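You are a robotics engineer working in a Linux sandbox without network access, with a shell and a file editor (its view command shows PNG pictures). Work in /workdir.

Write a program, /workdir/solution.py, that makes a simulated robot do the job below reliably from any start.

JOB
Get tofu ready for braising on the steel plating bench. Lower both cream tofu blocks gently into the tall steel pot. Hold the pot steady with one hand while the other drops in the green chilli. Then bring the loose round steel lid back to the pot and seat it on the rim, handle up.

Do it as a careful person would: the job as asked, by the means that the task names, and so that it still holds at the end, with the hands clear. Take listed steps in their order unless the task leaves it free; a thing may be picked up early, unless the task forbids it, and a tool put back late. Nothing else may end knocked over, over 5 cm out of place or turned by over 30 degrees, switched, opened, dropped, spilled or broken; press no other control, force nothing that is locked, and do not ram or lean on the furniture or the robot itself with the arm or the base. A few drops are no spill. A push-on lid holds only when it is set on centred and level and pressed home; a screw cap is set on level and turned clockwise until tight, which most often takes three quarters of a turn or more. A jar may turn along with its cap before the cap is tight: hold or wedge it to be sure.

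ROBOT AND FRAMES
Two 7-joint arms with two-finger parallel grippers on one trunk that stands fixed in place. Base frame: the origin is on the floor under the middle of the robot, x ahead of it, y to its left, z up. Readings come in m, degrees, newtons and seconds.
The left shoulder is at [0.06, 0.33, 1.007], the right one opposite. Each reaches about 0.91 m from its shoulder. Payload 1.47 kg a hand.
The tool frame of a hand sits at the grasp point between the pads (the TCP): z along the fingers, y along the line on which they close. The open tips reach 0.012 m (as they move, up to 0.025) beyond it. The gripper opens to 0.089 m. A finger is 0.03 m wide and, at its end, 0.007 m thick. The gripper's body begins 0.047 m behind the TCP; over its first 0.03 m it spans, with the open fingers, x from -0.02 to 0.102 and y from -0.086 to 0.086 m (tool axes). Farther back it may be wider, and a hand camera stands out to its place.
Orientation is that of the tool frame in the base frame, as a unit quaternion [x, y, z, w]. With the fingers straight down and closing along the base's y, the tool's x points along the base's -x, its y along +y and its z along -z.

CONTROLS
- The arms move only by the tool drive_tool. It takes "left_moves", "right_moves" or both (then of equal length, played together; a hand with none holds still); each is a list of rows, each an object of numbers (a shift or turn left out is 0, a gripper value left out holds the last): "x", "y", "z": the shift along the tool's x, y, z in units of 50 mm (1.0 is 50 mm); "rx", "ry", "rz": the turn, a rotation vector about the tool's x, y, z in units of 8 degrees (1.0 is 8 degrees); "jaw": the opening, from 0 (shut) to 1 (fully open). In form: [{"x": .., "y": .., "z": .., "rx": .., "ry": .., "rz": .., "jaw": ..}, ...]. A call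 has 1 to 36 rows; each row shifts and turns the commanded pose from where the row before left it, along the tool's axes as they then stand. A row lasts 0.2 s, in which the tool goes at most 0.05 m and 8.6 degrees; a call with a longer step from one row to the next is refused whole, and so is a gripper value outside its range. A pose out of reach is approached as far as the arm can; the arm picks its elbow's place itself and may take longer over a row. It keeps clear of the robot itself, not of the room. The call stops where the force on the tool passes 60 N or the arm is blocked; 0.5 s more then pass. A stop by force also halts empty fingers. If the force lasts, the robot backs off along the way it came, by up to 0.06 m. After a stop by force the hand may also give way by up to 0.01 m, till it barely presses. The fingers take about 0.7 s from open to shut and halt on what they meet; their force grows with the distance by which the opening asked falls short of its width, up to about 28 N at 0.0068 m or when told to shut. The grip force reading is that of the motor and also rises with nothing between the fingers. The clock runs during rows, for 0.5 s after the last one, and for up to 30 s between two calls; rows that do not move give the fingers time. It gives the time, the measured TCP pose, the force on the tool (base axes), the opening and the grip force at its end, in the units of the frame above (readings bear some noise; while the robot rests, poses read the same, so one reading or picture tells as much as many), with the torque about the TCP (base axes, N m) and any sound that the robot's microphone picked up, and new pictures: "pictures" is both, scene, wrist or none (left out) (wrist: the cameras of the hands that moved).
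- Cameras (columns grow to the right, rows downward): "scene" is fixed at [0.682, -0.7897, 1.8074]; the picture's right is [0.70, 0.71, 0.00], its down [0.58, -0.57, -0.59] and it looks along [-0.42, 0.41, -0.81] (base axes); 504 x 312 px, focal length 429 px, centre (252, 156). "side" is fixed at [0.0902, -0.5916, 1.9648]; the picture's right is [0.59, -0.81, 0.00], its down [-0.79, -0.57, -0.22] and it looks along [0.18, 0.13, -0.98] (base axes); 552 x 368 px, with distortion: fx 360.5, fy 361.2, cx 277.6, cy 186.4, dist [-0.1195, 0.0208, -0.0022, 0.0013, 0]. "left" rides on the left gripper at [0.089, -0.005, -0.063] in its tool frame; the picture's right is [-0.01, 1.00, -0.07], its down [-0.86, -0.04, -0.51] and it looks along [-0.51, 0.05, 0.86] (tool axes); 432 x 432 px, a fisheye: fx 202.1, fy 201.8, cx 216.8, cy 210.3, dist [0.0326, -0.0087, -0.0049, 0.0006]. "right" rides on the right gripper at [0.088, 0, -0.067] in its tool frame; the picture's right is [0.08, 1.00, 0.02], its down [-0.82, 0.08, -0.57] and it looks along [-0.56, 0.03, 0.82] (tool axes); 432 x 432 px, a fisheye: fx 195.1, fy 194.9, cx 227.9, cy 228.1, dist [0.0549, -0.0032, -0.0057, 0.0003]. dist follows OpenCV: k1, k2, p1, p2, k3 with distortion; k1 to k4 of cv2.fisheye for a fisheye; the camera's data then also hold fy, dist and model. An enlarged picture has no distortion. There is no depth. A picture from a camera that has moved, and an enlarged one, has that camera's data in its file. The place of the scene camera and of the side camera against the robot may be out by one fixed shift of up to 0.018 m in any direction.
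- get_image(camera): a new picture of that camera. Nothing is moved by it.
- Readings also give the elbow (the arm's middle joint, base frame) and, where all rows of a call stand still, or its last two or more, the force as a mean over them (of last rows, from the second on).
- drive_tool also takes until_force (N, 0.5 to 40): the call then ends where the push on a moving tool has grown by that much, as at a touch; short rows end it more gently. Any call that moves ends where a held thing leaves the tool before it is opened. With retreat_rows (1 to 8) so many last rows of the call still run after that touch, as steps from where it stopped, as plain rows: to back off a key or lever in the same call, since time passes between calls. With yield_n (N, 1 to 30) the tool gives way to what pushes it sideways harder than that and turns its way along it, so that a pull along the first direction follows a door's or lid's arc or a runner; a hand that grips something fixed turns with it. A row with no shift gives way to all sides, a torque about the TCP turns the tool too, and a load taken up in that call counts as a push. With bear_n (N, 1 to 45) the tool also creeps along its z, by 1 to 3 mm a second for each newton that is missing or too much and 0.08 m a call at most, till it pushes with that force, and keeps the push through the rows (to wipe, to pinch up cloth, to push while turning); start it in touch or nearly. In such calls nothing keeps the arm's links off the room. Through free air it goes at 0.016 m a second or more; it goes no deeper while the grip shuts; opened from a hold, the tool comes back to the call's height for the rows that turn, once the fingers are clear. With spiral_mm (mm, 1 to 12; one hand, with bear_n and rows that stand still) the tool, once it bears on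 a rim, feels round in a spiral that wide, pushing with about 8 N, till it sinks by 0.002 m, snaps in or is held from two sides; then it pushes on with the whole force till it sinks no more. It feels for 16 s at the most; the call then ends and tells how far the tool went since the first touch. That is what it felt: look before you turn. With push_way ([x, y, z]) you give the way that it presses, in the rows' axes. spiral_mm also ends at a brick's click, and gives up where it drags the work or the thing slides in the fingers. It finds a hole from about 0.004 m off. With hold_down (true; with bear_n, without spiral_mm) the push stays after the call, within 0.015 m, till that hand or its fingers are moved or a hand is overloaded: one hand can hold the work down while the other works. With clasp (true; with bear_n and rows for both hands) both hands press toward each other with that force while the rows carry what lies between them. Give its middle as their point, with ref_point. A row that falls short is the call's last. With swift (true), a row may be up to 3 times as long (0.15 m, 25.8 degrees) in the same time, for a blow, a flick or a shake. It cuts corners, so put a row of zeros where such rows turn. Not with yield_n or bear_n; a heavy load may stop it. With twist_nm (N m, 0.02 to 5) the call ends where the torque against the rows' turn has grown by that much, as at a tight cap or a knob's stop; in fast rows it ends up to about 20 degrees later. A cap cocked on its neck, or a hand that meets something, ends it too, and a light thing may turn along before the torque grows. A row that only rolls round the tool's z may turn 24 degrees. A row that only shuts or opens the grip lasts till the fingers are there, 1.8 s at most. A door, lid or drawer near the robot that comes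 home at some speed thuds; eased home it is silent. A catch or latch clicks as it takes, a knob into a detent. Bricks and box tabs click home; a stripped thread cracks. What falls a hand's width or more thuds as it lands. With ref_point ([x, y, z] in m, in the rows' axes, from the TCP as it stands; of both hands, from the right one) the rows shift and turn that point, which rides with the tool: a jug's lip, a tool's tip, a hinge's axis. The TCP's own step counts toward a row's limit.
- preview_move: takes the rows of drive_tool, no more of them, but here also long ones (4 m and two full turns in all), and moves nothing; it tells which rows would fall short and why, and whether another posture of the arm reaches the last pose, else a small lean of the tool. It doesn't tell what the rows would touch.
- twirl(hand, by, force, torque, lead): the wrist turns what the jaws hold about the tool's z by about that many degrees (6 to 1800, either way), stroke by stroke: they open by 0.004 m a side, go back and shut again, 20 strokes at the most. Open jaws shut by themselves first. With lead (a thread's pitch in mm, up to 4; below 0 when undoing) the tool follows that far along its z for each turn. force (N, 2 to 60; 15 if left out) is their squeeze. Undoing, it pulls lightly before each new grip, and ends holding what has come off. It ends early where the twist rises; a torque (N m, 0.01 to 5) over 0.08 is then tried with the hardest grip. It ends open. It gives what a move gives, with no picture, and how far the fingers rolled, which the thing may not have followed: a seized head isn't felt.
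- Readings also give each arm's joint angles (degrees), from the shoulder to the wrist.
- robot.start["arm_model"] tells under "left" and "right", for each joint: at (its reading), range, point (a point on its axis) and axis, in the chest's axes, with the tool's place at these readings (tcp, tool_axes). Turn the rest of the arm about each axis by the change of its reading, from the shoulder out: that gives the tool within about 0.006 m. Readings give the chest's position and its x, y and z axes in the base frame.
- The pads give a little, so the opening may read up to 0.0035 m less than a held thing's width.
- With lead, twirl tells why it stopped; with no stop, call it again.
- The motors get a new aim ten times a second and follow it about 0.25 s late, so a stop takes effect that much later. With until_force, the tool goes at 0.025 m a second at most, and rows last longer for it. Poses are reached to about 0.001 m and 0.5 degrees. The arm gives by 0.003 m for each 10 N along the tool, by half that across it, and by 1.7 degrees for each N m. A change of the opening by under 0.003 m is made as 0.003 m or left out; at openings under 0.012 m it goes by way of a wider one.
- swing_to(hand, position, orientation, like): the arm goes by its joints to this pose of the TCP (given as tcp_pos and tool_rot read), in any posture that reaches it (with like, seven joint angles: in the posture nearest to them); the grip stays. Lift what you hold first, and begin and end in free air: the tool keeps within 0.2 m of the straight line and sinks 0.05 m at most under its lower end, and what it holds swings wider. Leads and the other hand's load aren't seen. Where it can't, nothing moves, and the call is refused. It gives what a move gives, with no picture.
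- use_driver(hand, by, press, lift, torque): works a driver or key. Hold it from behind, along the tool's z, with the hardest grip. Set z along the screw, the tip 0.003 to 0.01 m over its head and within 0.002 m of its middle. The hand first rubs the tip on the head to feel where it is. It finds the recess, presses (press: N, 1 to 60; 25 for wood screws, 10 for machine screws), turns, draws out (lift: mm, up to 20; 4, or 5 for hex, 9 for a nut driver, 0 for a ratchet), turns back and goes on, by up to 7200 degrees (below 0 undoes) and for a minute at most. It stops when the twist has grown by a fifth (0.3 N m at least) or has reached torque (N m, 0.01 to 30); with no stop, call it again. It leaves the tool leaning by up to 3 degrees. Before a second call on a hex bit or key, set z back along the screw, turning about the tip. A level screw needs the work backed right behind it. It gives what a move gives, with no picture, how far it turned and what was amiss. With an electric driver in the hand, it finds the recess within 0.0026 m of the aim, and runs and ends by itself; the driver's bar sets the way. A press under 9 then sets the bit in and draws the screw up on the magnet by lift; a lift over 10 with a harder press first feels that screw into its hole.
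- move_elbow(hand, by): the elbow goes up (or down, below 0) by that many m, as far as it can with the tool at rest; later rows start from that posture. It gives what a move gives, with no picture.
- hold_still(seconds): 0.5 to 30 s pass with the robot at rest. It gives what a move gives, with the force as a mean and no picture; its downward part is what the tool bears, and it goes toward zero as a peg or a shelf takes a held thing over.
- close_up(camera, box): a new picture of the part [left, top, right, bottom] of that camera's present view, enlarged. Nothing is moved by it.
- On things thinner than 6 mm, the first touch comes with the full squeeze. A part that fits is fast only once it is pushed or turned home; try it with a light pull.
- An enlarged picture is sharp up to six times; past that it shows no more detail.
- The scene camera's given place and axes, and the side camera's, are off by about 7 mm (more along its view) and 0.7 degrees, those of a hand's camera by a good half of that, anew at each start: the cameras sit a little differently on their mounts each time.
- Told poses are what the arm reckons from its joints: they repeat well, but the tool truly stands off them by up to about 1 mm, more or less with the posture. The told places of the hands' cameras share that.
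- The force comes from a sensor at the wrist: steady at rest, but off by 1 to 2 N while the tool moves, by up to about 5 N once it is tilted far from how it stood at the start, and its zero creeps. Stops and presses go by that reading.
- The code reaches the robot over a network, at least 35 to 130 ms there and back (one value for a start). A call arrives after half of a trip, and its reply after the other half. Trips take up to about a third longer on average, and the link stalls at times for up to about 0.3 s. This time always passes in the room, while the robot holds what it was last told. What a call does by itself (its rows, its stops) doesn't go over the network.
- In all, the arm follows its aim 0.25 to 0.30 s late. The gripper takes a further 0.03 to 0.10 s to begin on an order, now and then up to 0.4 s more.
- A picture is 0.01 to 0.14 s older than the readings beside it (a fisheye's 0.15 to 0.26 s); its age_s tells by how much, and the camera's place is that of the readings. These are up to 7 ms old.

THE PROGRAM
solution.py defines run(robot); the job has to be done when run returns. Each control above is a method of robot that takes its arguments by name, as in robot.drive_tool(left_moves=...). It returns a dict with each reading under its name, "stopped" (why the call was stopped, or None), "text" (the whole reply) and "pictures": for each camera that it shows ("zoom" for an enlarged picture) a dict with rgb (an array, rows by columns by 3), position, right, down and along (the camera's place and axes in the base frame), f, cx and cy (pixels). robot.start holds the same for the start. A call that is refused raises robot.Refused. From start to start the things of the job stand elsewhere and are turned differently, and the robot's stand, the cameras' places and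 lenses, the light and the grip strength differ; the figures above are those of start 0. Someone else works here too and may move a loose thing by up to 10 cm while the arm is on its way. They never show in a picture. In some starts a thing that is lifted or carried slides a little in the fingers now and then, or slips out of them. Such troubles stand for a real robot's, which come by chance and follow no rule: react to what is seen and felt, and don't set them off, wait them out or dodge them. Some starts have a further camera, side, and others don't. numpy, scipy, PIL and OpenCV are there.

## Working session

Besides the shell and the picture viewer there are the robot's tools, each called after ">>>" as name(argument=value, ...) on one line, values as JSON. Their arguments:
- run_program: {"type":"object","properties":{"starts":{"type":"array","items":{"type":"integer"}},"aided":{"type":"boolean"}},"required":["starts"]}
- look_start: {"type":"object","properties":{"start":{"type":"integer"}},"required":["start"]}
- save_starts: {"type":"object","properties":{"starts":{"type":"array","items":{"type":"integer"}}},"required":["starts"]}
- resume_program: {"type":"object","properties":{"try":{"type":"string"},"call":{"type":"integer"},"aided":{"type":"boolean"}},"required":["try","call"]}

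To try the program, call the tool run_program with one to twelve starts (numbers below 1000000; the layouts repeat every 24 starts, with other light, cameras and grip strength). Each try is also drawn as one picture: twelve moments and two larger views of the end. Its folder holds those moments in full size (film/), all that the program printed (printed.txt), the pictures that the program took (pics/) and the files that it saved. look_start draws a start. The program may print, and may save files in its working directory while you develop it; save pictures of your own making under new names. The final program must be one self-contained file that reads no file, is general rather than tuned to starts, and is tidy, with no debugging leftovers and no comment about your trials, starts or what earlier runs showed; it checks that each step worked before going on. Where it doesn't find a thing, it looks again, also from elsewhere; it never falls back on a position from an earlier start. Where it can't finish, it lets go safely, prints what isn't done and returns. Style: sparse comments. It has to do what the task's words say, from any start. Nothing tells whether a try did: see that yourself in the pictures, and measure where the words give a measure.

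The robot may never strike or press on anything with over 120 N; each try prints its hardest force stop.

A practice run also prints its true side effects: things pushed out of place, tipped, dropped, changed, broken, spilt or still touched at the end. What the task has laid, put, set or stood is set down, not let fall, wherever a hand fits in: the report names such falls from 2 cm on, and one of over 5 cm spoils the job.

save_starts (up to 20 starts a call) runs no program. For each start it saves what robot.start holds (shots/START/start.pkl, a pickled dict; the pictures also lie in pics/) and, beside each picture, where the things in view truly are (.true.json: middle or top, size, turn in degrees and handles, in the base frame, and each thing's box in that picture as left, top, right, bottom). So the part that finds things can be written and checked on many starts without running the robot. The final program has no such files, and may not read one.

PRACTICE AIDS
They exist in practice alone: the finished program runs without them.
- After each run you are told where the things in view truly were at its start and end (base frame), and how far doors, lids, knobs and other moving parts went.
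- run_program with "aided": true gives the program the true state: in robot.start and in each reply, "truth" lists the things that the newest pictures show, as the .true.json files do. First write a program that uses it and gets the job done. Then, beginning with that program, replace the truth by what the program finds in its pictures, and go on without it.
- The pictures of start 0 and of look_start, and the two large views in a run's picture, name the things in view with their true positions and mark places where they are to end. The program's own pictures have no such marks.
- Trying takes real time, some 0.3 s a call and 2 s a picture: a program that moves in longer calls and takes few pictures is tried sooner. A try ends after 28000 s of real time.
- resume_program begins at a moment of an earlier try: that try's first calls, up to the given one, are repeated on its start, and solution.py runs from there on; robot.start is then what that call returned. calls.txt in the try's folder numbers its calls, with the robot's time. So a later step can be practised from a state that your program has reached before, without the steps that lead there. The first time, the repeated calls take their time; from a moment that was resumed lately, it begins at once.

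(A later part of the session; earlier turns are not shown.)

```bash
cd /workdir; cat src/76_chilli.py src/71_pot.py
```

```text
# ---------------------------------------------------------------- the chilli

def chilli_grips(room):
    way, tilt, roll, along = choices([0, 180], [0, 12, 25, 40, -10, -20], [0, 10, -10, 20, -20], np.arange(-0.02, 0.031, 0.01))
    width = 2 * Chilli.RADIUS * room.chilli.scale
    tips = xyz(along, 0, low_tips(tilt, roll, width + 0.01) - 0.001) + 0.02 * np.sin(np.radians(tilt))[:, None] * heading(way)
    cost = 25 * np.abs(along - 0.02) + np.abs(tilt) / 40 + np.abs(roll) / 15
    return grips(room.near, room.chilli, fingertips(tips, pointing_down(way, tilt, roll), width), cost, width, (0.016, 0.008))


def hindrance(room, pot):
    """How much harder the chilli is to take with the pot standing like that; infinite if too much."""
    beside, alone = (supposing(room, other, lambda: next(chilli_grips(room), None)) for other in (pot, None))
    if not alone:
        return 0
    return beside.cost - alone.cost if beside and beside.cost < alone.cost + 3 else np.inf


def barely_pinched(forces):
    """The chilli doesn't give, and the jaws would crush it a few steps after their first touch."""
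    return forces[-1] > (0.5 if max(forces[-4:-2]) > 0.25 else 1.1)


def handle_grips():
    """Poses in the pot's frame that pinch the wire of either handle, and what each costs."""
    x, y, z = Pot.EAR
    wires = np.array([(x, 0, 0), (x, 0.018, 0), (x, -0.018, 0), (0.102, y, 90), (0.102, -y, -90)])
    k, side, slope, skew, flip = choices(np.arange(len(wires)), [0, 180], np.radians([0, 15, 30, 45, 60]),
                                         np.radians([0, 20, -20, 40, -40, 60, -60]), [1, -1])
    out, along = heading(wires[k, 2]), heading(wires[k, 2] + 90)
    c, s = np.cos(slope)[:, None], np.sin(slope)[:, None]
    fingers = np.sin(skew)[:, None] * along - np.cos(skew)[:, None] * (c * out + s * UP)
    closing = flip[:, None] * (c * UP - s * out)
    poses = fingertips(xyz(wires[k, 0], wires[k, 1], z) + 0.013 * fingers,
                       np.stack([np.cross(closing, fingers), closing, fingers], -1), 0.01)
    return frame(R=turn(np.outer(np.radians(side), UP))) @ poses, 0.1 * k + slope / 4 + np.abs(skew) / 2


def drop_poses(room, pot):
    """Poses with the chilli in the middle of the pot and as deep as the hand fits, the best first."""
    arm = room.near
    yaw, tilt, depth = choices(np.arange(0, 360, 20), [0, 10, 20], np.arange(0.04, 0.091, 0.01))
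    R = pointing_down(yaw, tilt)
    middle = (arm.load.min(0) + arm.load.max(0)) / 2
    poses = frame(pot.rim - np.outer(depth, UP) - R @ middle, R)
    walls, obstacles = [OpenPot(**vars(pot))], arm.obstacles(room.pot)
    found = ranked(30 * (0.09 - depth), in_turn(
        lambda some: tight(arm.hand_room(poses[some], 0.028, walls, arm.load), 0.002, 0.006),
        lambda some: arm.penalty(poses[some], 0.028, obstacles, 0.12)))
    return (poses[k] for _, k in found)


def plan_hold(room, pot):
    """The far hand's grips on a handle that leave the near arm its room, the best first."""
    near, far = room.near, room.far
    poses, cost = handle_grips()
    poses[:, :3, 3] += (pot.scale - 1) * poses[:, :3, 3]
    poses = pot.pose @ poses
    wrists = carried(poses, np.outer(Chain.WRIST + np.array([0, 0.03, 0.06]), -UP))
    cost = cost + tight(norm(wrists - near.chain.shoulder).min(1), 0.208, 0.22) / 2
    obstacles = [thing for thing in room.things() if thing is not room.pot] + [OpenPot(**vars(pot))]
    away = azimuth(pot.foot - near.chain.shoulder)
    obstacles += [near.shape(frame(pot.rim + z * UP, pointing_down(away, 10)), 0.02) for z in (-0.06, 0.06)]
    found = ranked(cost, in_turn(lambda some: far.penalty(poses[some], 0.03, obstacles, 0),
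                                 lambda some: far.penalty(poses[some] @ frame(-0.06 * UP), 0.03, obstacles) / 2))
    return ((total, poses[k]) for total, k in found)


def holding_place(room):
    """The nearest pose to which the pot can be slid, with a handle in the far hand's reach and the chilli free."""
    near, far, pot = room.near, room.far, room.pot
    spots, spot_costs = pot_spots(room)
    k, swing = choices(np.arange(len(spots)), np.arange(-75, 76, 25))
    ears = spots[k, None] + Pot.EAR[0] * heading(pot.yaw + swing[:, None] + [-25, 0, 25, 155, 180, 205]) + Pot.EAR[2] * UP
    cost = (spot_costs[k] + np.abs(swing) / 100 + tight(room.chilli.distance(spots[k]), 0.1, 0.18)
            + tight(0.9 - norm(ears - far.chain.shoulder).min(1), 0, 0.15) + tight(room.bench.distance(ears).min(1), 0.01, 0.04)
            + tight(rod_distance(near.chain.shoulder, far.chain.shoulder, spots[k] + 0.15 * UP), 0.08, 0.2)
            + tight(norm(ears - near.chain.shoulder).min(1), 0.11, 0.15))
    places = [replace(pot, foot=spots[k[i]], yaw=pot.yaw + swing[i]) for i in range(len(k))]
    found = ranked(cost, in_turn(lambda some: [next(plan_hold(room, places[i]), [np.inf])[0] / 3 for i in some],
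                                 lambda some: [hindrance(room, places[i]) for i in some]), 4)
    return places[few(found, 1, "hold the pot")[0][1]].pose


def hold_pot(room):
    """Grips a handle with the far hand, while the near hand waits beside the pot and watches it."""
    far, pot = room.far, room.pot
    for _ in range(3):
        room.locate(pot, azimuth(far.chain.shoulder - pot.foot) - 40 * far.chain.outward)
        poses = [pose for _, pose in few(plan_hold(room, pot), 5, "hold the pot")]
        pose = poses[far.travel(*[pose @ frame(-0.06 * UP) for pose in poses], gap=0.03)]
        if room.agrees(pot, room.snap(pot.rim, 0.17)[1:], 0.7):
            blocked = far.feel(pose, 3) and far.miss(pose) > 0.008
            far.jaw(0.03 * blocked)
            if blocked or not far.grips_something():
                raise Trouble("the fingers missed the pot's handle")
            return
        far.withdraw(0.03)
    raise Trouble("the pot keeps moving")


def drop_in(room):
    near, far, pot = room.near, room.far, room.pot
    poses = few(drop_poses(room, pot), 8, "reach into the pot")
    pose = poses[near.travel(*[over_rim(room, pose) for pose in poses])]
    near.check_grip()
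    near.feel(pose, 2)
    if carried(near.pose, near.load)[:, 2].max() > pot.rim[2] - 0.01 or not far.grips_something():
        raise Trouble("the chilli doesn't go into the held pot")
    let_go(near, 0.028, pot.rim[2] + 0.06 - near.pose[2, 3])
    far.withdraw(0.03)


def chilli_into_pot(room):
    near, pot, chilli = room.near, room.pot, room.chilli
    holds = 0

    def green(view):
        return view.green(level_grid(pot.place(0.02 * UP), 0.07, 0.001)).sum() > 60

    for _ in range(12):
        with recovering(room):
            if landed_in_pot(room, chilli, green):
                room.chilli = None
                return restore(room, pot, slide_pot, 0.018)
            room.locate(chilli)
            if holds > 2 or next(plan_hold(room, pot), [np.inf])[0] > 5 or hindrance(room, pot) == np.inf:
                holds = 0
                slide_pot(room, holding_place(room))
                room.locate(pot)
            else:
                grip, = few(chilli_grips(room), 1, "take the chilli")
                pick(room, chilli, grip, np.arange(grip.width + 0.002, 0.006, -0.0004), barely_pinched)
                lift(near)
                holds += 1
                hold_pot(room)
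                drop_in(room)
    raise Trouble("every try went wrong")


# ---------------------------------------------------------------- shifting the pot

def pot_spots(room):
    """Places to which the pot can be slid in a straight line, and what each costs."""
    pot = room.pot
    spots = room.spots(pot.foot, 0.3, 0.07, [pot])
    ways = np.linspace(pot.foot, spots, 8)
    room_on_way = np.min([thing.distance(ways) for thing in room.things() if thing is not pot], axis=0)
    spots = spots[room_on_way.min(0) > min(0.095, room_on_way[0, 0] - 0.003)]
    return spots, 6 * norm(spots - pot.foot) + tight(room.bench.room(spots), 0.07, 0.095)


def slide_pot(room, target):
    """Draws the pot over the bench by its rim."""
    arm, pot = room.near, room.pot
    yaw, side, tilt = choices(np.arange(0, 360, 15), [90, -90], [0, 15])
    tips = pot.scale * (Pot.RADIUS - 0.002) * heading(yaw) + (pot.scale * Pot.HEIGHT - 0.028) * UP
    poses = fingertips(tips, pointing_down(yaw + side, tilt), 0.006)
    cost = np.abs(wrap(yaw + pot.yaw - azimuth(target[:3, 3] - pot.foot), 180)) / 60 + tilt / 40
    cost += arm.penalty(target @ poses, 0.03, arm.obstacles(pot))
    grip, = few(grips(arm, pot, poses, cost, 0.006, (0.024,)), 1, "take the pot")
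    path = straight(pot.pose, target, 0.004) @ inv(pot.pose) @ grip.pose
    pick(room, pot, grip)
    room.homes.setdefault(pot, pot.pose)
    try:
        arm.follow(path, until_force=20)
    finally:
        let_go(arm, grip.opening)


def supposing(room, pot, plan):
    """What a plan would be with the pot standing like that."""
    real, room.pot = room.pot, pot
    try:
        return plan()
    finally:
        room.pot = real


def make_way(room, thing, plan, limit):
    """Slides the pot away from a thing, if that makes a plan for it cheaper than limit. A plan begins with its cost."""
    pot, tried, found = room.pot, [room.pot.foot], []
    spots, cost = pot_spots(room)
    for k in np.argsort(cost - 4 * norm(spots - thing.foot)):
        if len(found) < 3 and len(tried) < 9 and norm(spots[k] - tried).min() > 0.045:
            tried.append(spots[k])
            there = supposing(room, replace(pot, foot=spots[k]), plan)
            if there and there[0] < limit:
                found.append((there[0] + 3 * cost[k], k))
    if found:
        slide_pot(room, replace(pot, foot=spots[min(found)[1]]).pose)
        room.locate(pot)
    return bool(found)
```

```bash
cd /workdir; cat src/70_grips.py src/60_room.py src/90_run.py
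```

```text
# ---------------------------------------------------------------- picking and placing

@dataclass
class Grip:
    cost: float
    pose: np.ndarray
    width: float
    opening: float


def fingertips(tips, R, width):
    return frame(tips - tip_reach(width) * R[..., 2], R)


def low_tips(tilt, roll=0.0, opening=0.0):
    """The height of the fingertips' middle at which their lowest corner just clears the bench."""
    return 0.003 + 0.016 * np.abs(np.sin(np.radians(tilt))) + (opening / 2 + 0.007) * np.abs(np.sin(np.radians(roll)))


def grips(arm, thing, poses, cost, width, slacks=(0.014, 0.007)):
    """The grips that fit, the best first. The poses are in the thing's frame."""
    poses, obstacles = thing.pose @ poses, arm.obstacles(thing)
    cost = cost + tight(arm.hand_room(poses, width, obstacles), 0.002, 0.012)

    def with_slack(slack):
        found = ranked(cost + 80 * (slacks[0] - slack), lambda some: arm.penalty(poses[some], width + slack, obstacles))
        return (Grip(total, poses[k], width, width + slack) for total, k in found)

    return heapq.merge(*map(with_slack, slacks), key=lambda grip: grip.cost)


def pick(room, thing, grip, gaps=None, enough=lambda forces: forces[-1] > 3.3):
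    """Takes hold of a thing after a last look; softly, if there are gaps to try."""
    arm = room.near
    arm.origin = grip
    arm.travel(raised(grip.pose, 0.06), gap=grip.opening)
    wide, zoom = room.snap(grip.pose[:3, 3], 0.09)
    if not room.agrees(thing, [zoom], 0.6) or room.glance(wide, thing):
        raise Trouble(f"the {thing.NAME} or something near it has moved")
    arm.move(raised(grip.pose, 0.035))
    if arm.feel(grip.pose, 4) and arm.miss(grip.pose) > 0.005:
        raise Trouble(f"the fingers met something above the {thing.NAME}")
    if gaps is None:
        arm.jaw(0.0)
    else:
        arm.squeeze(gaps, enough)
    if not arm.grips_something():
        arm.jaw(grip.opening)
        raise Trouble(f"the fingers missed the {thing.NAME}")
    arm.take(thing)


def lift(arm):
    arm.move(raised(arm.pose, 0.045), 0.012)
    arm.check_grip()


def let_go(arm, opening, rise=0.06):
    arm.leave()
    arm.jaw(opening)
    arm.move(raised(arm.pose, rise), 0.02)


def set_down(arm, poses, opening, force=1.5):
    """Puts the load down at the first of the poses that the arm gets to, and gives its number."""
    k = arm.travel(*[raised(pose, 0.04) for pose in poses])
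    arm.check_grip()
    arm.feel(raised(poses[k], -0.008), force)
    let_go(arm, opening)
    return k


def clear_hands(room):
    """Takes the far hand away, and puts back what the near one holds."""
    near, far = room.near, room.far
    with contextlib.suppress(Trouble):
        if far.miss(far.rest) > 0.01:
            far.withdraw(0.045)
    with contextlib.suppress(Trouble):
        if near.held:
            set_down(near, [near.origin.pose], near.origin.opening)
    with contextlib.suppress(Trouble):
        if not near.held and near.pose[2, 3] < room.height + 0.22:
            let_go(near, near.gap + 0.004, room.height + 0.23 - near.pose[2, 3])


@contextlib.contextmanager
def recovering(room):
    try:
        yield
    except Hopeless:
        raise
    except Trouble as trouble:
        print(f"Trying again, since {trouble}.")
        clear_hands(room)
        if room.near.origin:
            room.near.failed.append(room.near.origin.pose)


def restore(room, thing, bring, within):
    """Brings a thing that had to be moved back to its place."""
    home = room.homes.get(thing)
    if home is None:
        return
    for _ in range(4):
        with recovering(room):
            room.locate(thing)
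            if norm(thing.body() - carried(home, thing.local(thing.body()))).mean() < within:
                return
            bring(room, home)
    print(f"Not done: putting the {thing.NAME} back.")


def over_rim(room, pose):
    return raised(pose, room.pot.rim[2] + 0.025 - carried(pose, room.near.load)[:, 2].min())


def hover_over_pot(room, plan):
    """Brings the load over the rim above one of the planned poses, looking until the pot is surely below."""
    arm, pot = room.near, room.pot
    for _ in range(4):
        poses, before = plan(), pot.foot
        hovers = [over_rim(room, pose) for pose in poses]
        k = arm.travel(*hovers)
        arm.check_grip()
        if not room.spot(pot, room.snap(pot.rim, 0.2), 0.13):
            room.locate(pot)
        elif norm(pot.foot - before) < 0.012:
            arm.move(frame(pot.foot - before) @ hovers[k])
            return frame(pot.foot - before) @ poses[k]
    raise Trouble("the pot keeps moving")


def landed_in_pot(room, thing, shown):
    """Whether a thing that left the hand over the pot is in it: shown by a picture, or else nowhere around it."""
    pot = room.pot
    if norm(thing.foot - pot.foot) > Pot.RADIUS + 0.02:
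        return False
    room.locate(pot)
    if shown(room.snap(pot.foot, 0.1)[1]):
        return True
    try:
        room.locate(thing)
    except Lost:
        return True
    return False


# ---------------------------------------------------------------- keeping track of the room

class Room:
    """What the robot knows of the bench and the things on it. As a rule the near hand's camera does the looking."""

    def __init__(self, robot):
        self.robot, self.latest = robot, robot.start
        self.near, self.far = Arm(self, "right"), Arm(self, "left")
        self.near.other, self.far.other = self.far, self.near
        self.mount = np.zeros(6)
        self.height = self.bench = self.pot = self.lid = self.chilli = self.tongs = None
        self.blocks, self.homes, self.scars = [], {}, {}
        self.sides = itertools.cycle((50, -50))

    def call(self, control, **arguments):
        self.latest = {**self.latest, **getattr(self.robot, control)(**arguments)}
        return self.latest

    def things(self):
        return [thing for thing in (self.bench, self.pot, self.lid, self.chilli, self.tongs, *self.blocks)
                if thing and thing not in self.near.held]

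    def cover(self, thing):
        """What may hide a thing from the camera."""
        return None if thing is self.pot or thing.foot[2] > self.height + 0.1 else self.pot

    def snap(self, target, half, arm=None):
        """The whole picture, and an enlarged one of what lies within half of target."""
        arm = arm or self.near
        mount = self.mount if arm is self.near else np.zeros(6)
        self.call("hold_still", seconds=0.5)
        wide = View(self.call("get_image", camera=arm.name)["pictures"][arm.name], arm.pose, arm.gap, arm.load)
        size = len(wide.rgb)
        reach = int(min(wide.f[0] * np.arctan2(half, norm(target - wide.position)), 0.34 * size))
        u, v = np.clip(wide.project(target), reach, size - reach).astype(int).tolist()
        zoom = self.call("close_up", camera=arm.name, box=[u - reach, v - reach, u + reach, v + reach])["pictures"]["zoom"]
        return [wide.correct(mount), View(zoom, arm.pose, arm.gap, arm.load).correct(mount)]

    def lookouts(self, target, above, yaw, tilt, arm=None):
        """Poses from which the camera looks down on target, the best first. A load stays over the bare bench."""
        arm = arm or self.near
        outward = azimuth(target - arm.chain.shoulder)
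        yaws, tilts, back, aside = choices(outward + np.arange(-150, 151, 15), [0, 15, 30, 45], np.arange(0, 0.33, 0.03),
                                           [0.03, 0.06, 0.09] if arm.held else [0])
        R = pointing_down(yaws, tilts)
        eyes = at_height(target, self.height + above) - np.outer(back, heading(outward)) - aside[:, None] * heading(yaws)
        poses = frame(eyes - R @ [0.088, 0, -0.065], R)
        sight = np.einsum("ni,nij->nj", unit(target - eyes), R)
        cost = 12 * back + np.abs(wrap(yaws - yaw)) / 120 + np.abs(tilts - tilt) / 40
        cost[(sight[:, 0] < -0.55) | (sight[:, 0] > 0.15) | (np.abs(sight[:, 1]) > 0.5)] = np.inf
        if arm.held:
            cost += tight(norm((poses[:, :3, 3] - target)[:, :2]), 0.11, 0.15) + tight(self.bench.room(poses[:, :3, 3]), 0, 0.08)
        obstacles = arm.obstacles()
        found = ranked(cost, in_turn(
            lambda some: tight(arm.hand_room(poses[some], arm.gap, obstacles, arm.load), 0.025, 0.04),
            lambda some: arm.penalty(poses[some], arm.gap, obstacles, 0, arm.load)))
        return (poses[k] for _, k in found)

    def look(self, target, above, half, yaw=None, arm=None):
        arm = arm or self.near
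        yaw = azimuth(arm.pose[:3, 1]) + 90 if yaw is None else yaw
        poses = few(self.lookouts(target, above, yaw, 15, arm), 16, "look from")[::3]
        if not arm.held and abs(arm.joints[2]) > 0.9:
            arm.unwind(poses[0])
        arm.travel(*poses)
        return self.snap(target, half, arm)

    def survey(self):
        """Finds the pot in the first pictures, then looks along the bench on both sides of it."""
        hands = {arm.name: arm.pose for arm in (self.near, self.far)}
        guesses = pot_guesses([View(picture, hands.get(name)) for name, picture in self.robot.start["pictures"].items()])
        safe = min(pose[2, 3] for pose in hands.values()) - 0.42
        for attempt in range(5):
            guess = guesses[0]
            self.near, self.far = sorted((self.near, self.far), key=lambda arm: norm(arm.chain.shoulder - guess.foot))
            self.height = max(guess.foot[2], min(safe, guess.foot[2] + 0.04))
            self.far.park()
            views = self.sweep(guess.foot)
            found = [pair for z in np.arange(-0.075, 0.08, 0.015)
                     for pair in find(Pot(), views[::2], guess.foot + z * UP, 0.2, count=1, rise=0.006)]
            pot, score = max(found, key=lambda pair: pair[1])
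            if score < 0.25:
                guesses.append(guesses.pop(0))
                continue
            self.pot, self.height, guesses[0] = pot, pot.foot[2], pot
            close = self.take_stock(views)
            unmoved = all(self.agrees(thing, views, 0.4, 0.02) for thing in close)
            if attempt > 1 or (unmoved and not any(self.lacks(view, pot) for view in views[::2])):
                return self.measure(views, close)
        raise Lost("the pot is nowhere to be seen")

    def sweep(self, centre):
        views = []
        for along, yaw, tilt in [(-0.3, 20, 30), (-0.15, 100, 0), (0, -110, 30), (0.15, -30, 0), (0.3, 70, 15)]:
            target = at_height(centre - self.near.chain.outward * along * heading(azimuth(centre) + 90), self.height)
            poses = self.lookouts(target, 0.46, azimuth(target - self.near.chain.shoulder) + yaw, tilt)
            if any(self.near.swing(pose) for pose in itertools.islice(poses, 4)):
                views += self.snap(target, 0.36)
        self.mount = calibrate(views)
        return [view.correct(self.mount) for view in views]

    def take_stock(self, views):
        """Finds every thing. Gives, for each, the pictures that showed it from close by."""
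        foot = self.pot.foot
        tongs, score = find(Tongs(), views, foot, 0.62, self.pot, 2)[0]
        self.tongs = tongs if score > Tongs.SURE else None
        self.blocks, self.chilli, self.lid = [Block(foot), Block(foot)], Chilli(foot), Lid(foot)
        close = {thing: self.seek(thing, views) for thing in (*self.blocks, self.chilli, self.lid)}
        return {**close, self.pot: self.locate(self.pot)}

    def measure(self, views, close):
        """Maps the bench, feels its height, and fits the camera's mount and the things' places and sizes to that."""
        views = views + [view for pair in close.values() for view in pair]
        small = [thing for thing in (self.chilli, self.tongs, *self.blocks) if thing]
        self.bench = Bench(views, self.pot, self.lid, small)
        error = self.height - self.touch_bench()
        self.height = self.bench.height = self.height - error
        self.mount = calibrate(views, self.mount[2] + error if abs(error) > 0.006 else None)
        views = [view.correct(self.mount) for view in views]
        for thing in (self.pot, self.lid, *small):
            thing.foot = at_height(thing.foot, self.height)
            its_views, cover = close.get(thing, views)[1:], self.cover(thing)
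            sized = fit(thing, its_views, cover, grow=0.02)[0]
            thing.become(sized if abs(sized.scale - 1) > 0.025 else fit(thing, its_views, cover)[0])

    def spots(self, centre, half, room, skip=()):
        """Places on the bench with that much free room around them."""
        spots = level_grid(at_height(centre, self.height), half, 0.025).reshape(-1, 3)
        spots = spots[self.free(spots, skip) >= room]
        return spots[np.argsort(norm(spots - centre))]

    def free(self, points, skip=()):
        loose = [thing.distance(points) for thing in self.things() if thing is not self.bench and thing not in skip]
        return np.min([self.bench.room(points), *loose], axis=0)

    def touch_bench(self):
        """The bench's height by a touch that agrees with the pictures or with a touch elsewhere."""
        arm, touches = self.near, []
        centre = (self.pot.foot + self.blocks[0].foot + self.blocks[1].foot) / 3
        spots = self.spots(centre, 0.35, 0.04)
        k, yaw = choices(np.arange(len(spots)), np.arange(0, 360, 30))
        poses = frame(spots[k] + tip_reach(0.02) * UP, pointing_down(yaw))
        cost = 4 * norm(spots[k] - centre) + tight(self.free(spots[k]), 0.04, 0.07)
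        for _ in range(4):
            found = ranked(cost, lambda some: arm.penalty(poses[some], 0.02, arm.obstacles()))
            pose = poses[few(found, 1, "touch the bench")[0][1]]
            arm.travel(raised(pose, 0.045), gap=0.02)
            touched = arm.feel(raised(pose, -0.025), 4)
            height = arm.pose[2, 3] - tip_reach(0.02)
            arm.move(raised(pose, 0.05))
            if touched and (abs(height - self.height) < 0.007 or any(abs(height - other) < 0.0025 for other in touches)):
                return height
            touches.append(height)
            cost += 3 * (norm(poses[:, :3, 3] - pose[:3, 3]) < 0.07)
        raise Trouble("the bench's top can't be felt")

    def inspect(self, thing, yaw):
        return self.look(thing.middle, 0.39 if self.near.held else 0.32 if self.cover(thing) else 0.44, 0.17, yaw)

    def locate(self, thing, yaw=None):
        """Looks at a thing afresh and notes where it is now. Gives the pictures that showed it."""
        outward = azimuth(thing.foot - self.near.chain.shoulder)
        ways, wides = [yaw, outward + 60, outward - 60], []
        for _ in range(4):
            before = thing.foot
            views = self.inspect(thing, ways[len(wides) % 3])
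            if not self.spot(thing, views[1:], 0.13):
                wides.append(views[0])
            elif norm(thing.foot - before) < 0.04:
                self.glance(views[0], thing)
                return views
        return self.seek(thing, wides or views)

    def leads(self, thing, views):
        """Where a thing may be: by these pictures first, then by new ones from all along the bench."""
        yield from self.sightings(thing, views, at_height(thing.foot, self.height), 0.6, 6)[:3]
        shoulder = self.near.chain.shoulder
        for aside in (20, -20, 0, 45, -45, 70, -70):
            with contextlib.suppress(Blocked):
                place = at_height(shoulder + 0.48 * heading(azimuth(thing.foot - shoulder) + aside), self.height)
                yield from self.sightings(thing, self.look(place, 0.42, 0.31)[1:], place, 0.28, 4)[:2]

    def seek(self, thing, views):
        """Checks the leads from close by until one is sure, or else takes the best. Gives its pictures."""
        checked, best = [], (0.7, None, None)
        for _, guess in self.leads(thing, views):
            if any(norm(guess.foot - place) < 0.03 for place in checked):
                continue
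            checked.append(guess.foot)
            with contextlib.suppress(Blocked):
                pair = self.inspect(guess, azimuth(guess.foot - self.near.chain.shoulder) + next(self.sides))
                for sureness, seen in self.sightings(thing, pair[1:], guess.foot, 0.04, 1):
                    if sureness > best[0]:
                        best = sureness, seen, pair
            if best[0] > 1:
                break
        if best[1] is None:
            raise Lost(f"the {thing.NAME} is nowhere to be seen")
        thing.become(best[1])
        return best[2]

    def sightings(self, thing, views, centre, half, count):
        """(sureness, look-alike), the surest first. 1 is sure, and being at the thing's last place adds to it."""
        twins = [block for block in self.blocks if block is not thing] if isinstance(thing, Block) else []
        found = []
        for seen, score in find(thing, views, centre, half, self.cover(thing), count):
            moved = norm(seen.foot - thing.foot)
            on_bench = self.bench is None or self.bench.room(seen.foot) > 0 or moved < 0.13
            if on_bench and all(norm(seen.foot - twin.foot) > 0.038 for twin in twins):
                found.append((score / thing.SURE + 0.3 * (moved < 0.02), seen))
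        return sorted(found, key=lambda pair: -pair[0])

    def spot(self, thing, views, half):
        """Moves a thing to where the pictures show it; False if they don't."""
        found = self.sightings(thing, views, thing.foot, half, 2)
        sure = bool(found) and found[0][0] > 1
        if sure:
            thing.become(found[0][1])
        return sure

    def agrees(self, thing, views, share, within=0.008):
        """Whether the pictures show a thing where it is believed to be."""
        seen, score = fit(thing, views, self.cover(thing), shift=0.002)
        return score > share * thing.SURE and norm(seen.foot - thing.foot) < within

    def chilli_in_hand(self):
        """Whether green shows between the fingers, where a grip too slack to be felt may still hold the chilli."""
        x, z = choices(np.arange(-0.01, 0.011, 0.002), np.arange(0, 0.021, 0.002))
        wide, _ = self.snap(self.near.pose[:3, 3], 0.05)
        return wide.green(carried(self.near.pose, xyz(x, 0, z))).mean() > 0.3

    def lacks(self, view, thing):
        """Whether a picture shows the thing's place without the thing."""
        shown = view.sees(thing.place(thing.outline()[:, :3]), self.cover(thing))
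        return shown.mean() > 0.7 and not self.agrees(thing, [view], 0.7, 0.025)

    def glance(self, view, *known):
        """Notices other things that are plainly no longer where they were; True if there are any."""
        moved = False
        for thing in self.things():
            if thing not in (self.bench, *known) and norm((thing.middle - view.position)[:2]) < 0.33:
                before = thing.foot
                if self.lacks(view, thing) and self.spot(thing, [view], 0.13):
                    moved |= norm(thing.foot - before) > 0.02
        return moved


def run(robot):
    room = Room(robot)
    steps = [("both tofu blocks into the pot", tofu_into_pot),
             ("the chilli into the held pot", chilli_into_pot),
             ("the lid onto the pot", lid_onto_pot)]
    try:
        room.survey()
        while steps:
            steps[0][1](room)
            steps.pop(0)
    except (Trouble, robot.Refused) as trouble:
        print(f"Stopped, since {trouble}. Not done: {'; '.join(name for name, _ in steps)}.")
    clear_hands(room)
    with contextlib.suppress(Trouble):
        room.near.park()
```

```bash
cd /workdir; for s in 401 402 410; do echo == $s; ls runs/142_start$s; cat runs/142_start$s/printed.txt | head -30; wc -l runs/142_start$s/calls.txt; done; cat dev/hooks.py
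```

```text
== 401
calls.txt
film
film.png
pics
printed.txt
solution.py
Trying again, since the right hand lost what it held.
Trying again, since there is no room to take the chilli.
Trying again, since there is no room to take the chilli.
Trying again, since there is no room to take the chilli.
Trying again, since there is no room to take the chilli.
Trying again, since there is no room to take the chilli.
Trying again, since there is no room to take the chilli.
Trying again, since there is no room to take the chilli.
Trying again, since there is no room to take the chilli.
Trying again, since there is no room to take the chilli.
Trying again, since there is no room to take the chilli.
Trying again, since there is no room to take the chilli.
Trying again, since there is no room to take the chilli.
Stopped, since every try went wrong. Not done: the chilli into the held pot; the lid onto the pot.
473 runs/142_start401/calls.txt
== 402
calls.txt
film
film.png
pics
printed.txt
solution.py
Stopped, since the tofu block is nowhere to be seen. Not done: both tofu blocks into the pot; the chilli into the held pot; the lid onto the pot.
389 runs/142_start402/calls.txt
== 410
calls.txt
film
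film.png
pics
printed.txt
solution.py
Trying again, since the lid or something near it has moved.
236 runs/142_start410/calls.txt

# ---- dev hooks
import pickle, sys, time, traceback
LOG = open("log.txt", "w", buffering=1)
REC = dict(follows=[], snaps=[])
def log(*a): LOG.write(' '.join(map(str, a)) + '\n')
np.set_printoptions(precision=4, suppress=True, linewidth=200)
def _wrap(owner, name, before=None, after=None):
    f = owner[name] if isinstance(owner, dict) else getattr(owner, name)
    def g(*a, **k):
        x = before(*a, **k) if before else None
        r = f(*a, **k)
        if after: after(r, x, *a, **k)
        return r
    if isinstance(owner, dict): owner[name] = g
    else: setattr(owner, name, g)
def _where(): return '/'.join(f.name for f in traceback.extract_stack()[:-2] if len(f.name) > 1 and f.name[0] not in '_<' and f.name != 'follow').split('run/')[-1].split('/', 1)[-1]
N = [0]
def _call(r, x, room, control, **k):
    N[0] += 1; REC['room'] = room
    h = k.get('hand') or ('left' if 'left_moves' in k else 'right' if 'right_moves' in k else None)
    if 'truth' in r and control == 'get_image':
        log('   truth', [(t['name'].split()[-1], t['centre'], t.get('top_z') or t.get('yaw')) for t in r['truth'] if t['name'] in ('tofu block', 'soup pot', 'tongs', 'chilli', 'pot lid')])
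    for line in r.get('text', '').splitlines():
        if 'sound' in line.lower() or 'heard' in line.lower(): log('   SOUND', line[:100])
    if h:
        log('%d %.0fs %s %s%s F%s g%.1f/%.1f q%s %s' % (N[0], r['clock'], _where(), h[0], [round(v, 4) for v in r[h + '_tcp_pos']], r[h + '_ft_force'], 1000 * r[h + '_finger_gap'], r[h + '_finger_force'],
            [int(v) for v in r[h + '_joint angles']], (r['stopped'] or '').split('): ')[-1].split(';')[0].replace('the force on the tool changed by as much as was asked', 'TOUCH')))
_wrap(Room, 'call', None, _call)
_wrap(Arm, 'follow', lambda s, *a, **k: s.read('joint angles'), lambda r, q, s, path, *a, **k: r or REC['follows'].append((s.name, q, np.array(path), s.read('joint angles'))))
def _snap(r, x, room, *a):
    log('   snap', len(REC['snaps']), _where())
    REC['snaps'].append(dict(where=_where(), tool=room.near.pose, gap=room.near.gap, load=room.near.load, mount=room.mount, height=room.height, truth=room.latest.get('truth'),
        things=[(type(t).__name__, dict(vars(t))) for t in room.things() + list(room.near.held) if isinstance(t, Thing)],
        pics=[dict(rgb=v.rgb, model=v.model, dist=v.dist, f=v.f[0], fy=v.f[1], cx=v.c[0] + .5, cy=v.c[1] + .5, position=v.told[0], right=v.told[1][:, 0], down=v.told[1][:, 1], along=v.told[1][:, 2]) for v in r]))
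_wrap(Room, 'snap', None, _snap)
def _s(t, s): return '%s y%.0f%s =%.2f' % (t.foot, t.yaw, ' h%.0f' % (1000 * t.size[2]) if isinstance(t, Block) else '', s)
_wrap(globals(), 'find', None, lambda r, x, t, *a, **k: 'rise' in k or log('   find', t.NAME, ' | '.join(_s(*p) for p in r[:3])))
_wrap(globals(), 'fit', None, lambda r, x, t, *a, **k: _where().split('/')[-1] in ('find', 'pot_guesses', 'glance') or log('   fit', t.NAME, _s(*r), 'd', (1000 * (r[0].foot - t.foot)).round(1), 's%.3f' % r[0].scale))
_wrap(globals(), 'calibrate', None, lambda r, *a: log('   mount', (r * [1000, 1000, 1000, 57, 57, 57]).round(2)))
_wrap(globals(), 'skewer', None, lambda r, *a: log('   skewer', np.array(r)))
_wrap(Arm, 'route', None, lambda r, *a, **k: r is None and log('   NOROUTE'))
_wrap(Arm, 'weight', None, lambda r, x, a: log('   weight', a.name, round(r, 2)))
_print = print
SAID = []
def print(x):
    log('!!!', x); SAID.append(x)
    if len(SAID) < 5 or not x.startswith('Trying'): _print(x.replace('Trying again, since the', '%d:' % N[0]))
_run = run
def run(robot):
    try:
        _run(robot)
    except BaseException:
        log(traceback.format_exc()[-900:]); print(traceback.format_exc().splitlines()[-1])
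    finally:
        room = REC.pop('room', None); REC['start'] = {k: v for k, v in robot.start.items() if k != 'pictures'}
        if room and room.bench: REC['bench'] = {k: v.astype('f4') if isinstance(v, np.ndarray) else v for k, v in vars(room.bench).items()}
        pickle.dump(REC, open('rec.pkl', 'wb')); log('cpu', time.process_time())
```

View /workdir/runs/142_start402/film.png

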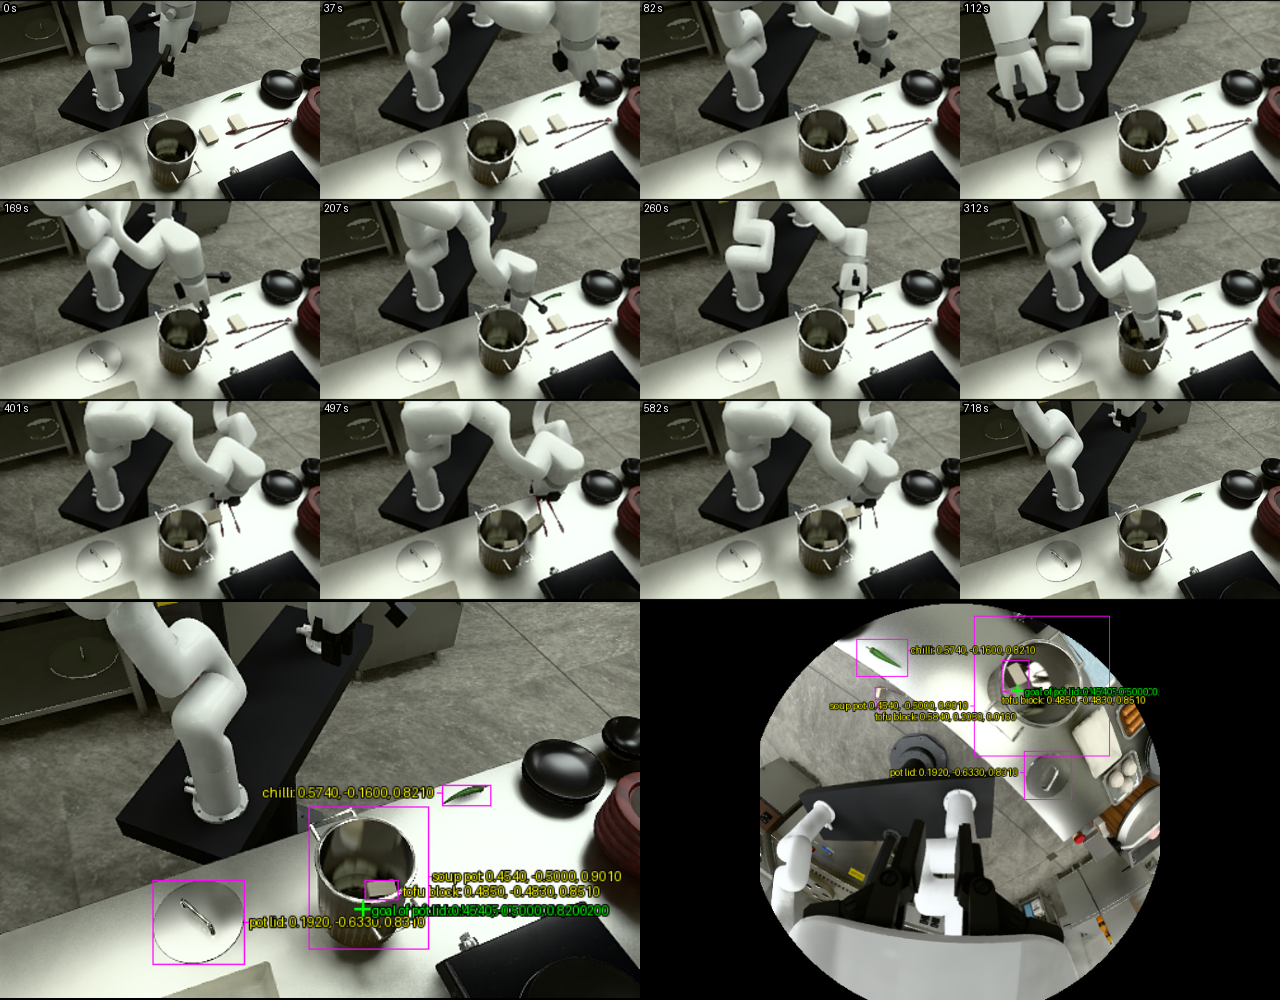

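```bash
cd /workdir; cut -c1-170 runs/142_start402/calls.txt | sed -n '1,12p'; ls runs/142_start402/pics | grep -v json | tr '\n' ' ' | cut -c1-2500
```

```text
1 14.6 s swing_to
2 18.8 s swing_to
3 19.9 s hold_still
4 19.9 s get_image
5 20.0 s close_up
6 22.7 s swing_to
7 23.8 s hold_still
8 23.8 s get_image
9 23.9 s close_up
10 29.3 s swing_to
11 30.4 s hold_still
12 30.4 s get_image
000_left.png 000_right.png 000_scene.png 000_side.png 006_right.png 007_zoom.png 010_right.png 011_zoom.png 015_right.png 016_zoom.png 019_right.png 020_zoom.png 024_right.png 025_zoom.png 029_right.png 030_zoom.png 034_right.png 035_zoom.png 039_right.png 040_zoom.png 044_right.png 045_zoom.png 049_right.png 050_zoom.png 053_right.png 054_zoom.png 058_right.png 059_zoom.png 063_right.png 064_zoom.png 067_right.png 068_zoom.png 072_right.png 073_zoom.png 076_right.png 077_zoom.png 081_right.png 082_zoom.png 086_right.png 087_zoom.png 091_right.png 092_zoom.png 095_right.png 096_zoom.png 100_right.png 101_zoom.png 104_right.png 105_zoom.png 109_right.png 110_zoom.png 122_right.png 123_zoom.png 126_right.png 127_zoom.png 142_right.png 143_zoom.png 148_right.png 149_zoom.png 163_right.png 164_zoom.png 168_right.png 169_zoom.png 176_right.png 177_zoom.png 186_right.png 187_zoom.png 189_right.png 190_zoom.png 193_right.png 194_zoom.png 198_right.png 199_zoom.png 208_right.png 209_zoom.png 213_right.png 214_zoom.png 358_right.png 359_zoom.png 362_right.png 363_zoom.png 367_right.png 368_zoom.png 371_right.png 372_zoom.png 375_right.png 376_zoom.png 379_right.png 380_zoom.png 383_right.png 384_zoom.png 388_right.png 389_zoom.png 392_right.png 393_zoom.png 396_right.png 397_zoom.png 400_right.png 401_zoom.png 404_right.png 405_zoom.png 408_right.png 409_zoom.png 413_right.png 414_zoom.png 417_right.png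 418_zoom.png 421_right.png 422_zoom.png 426_right.png 427_zoom.png 
```

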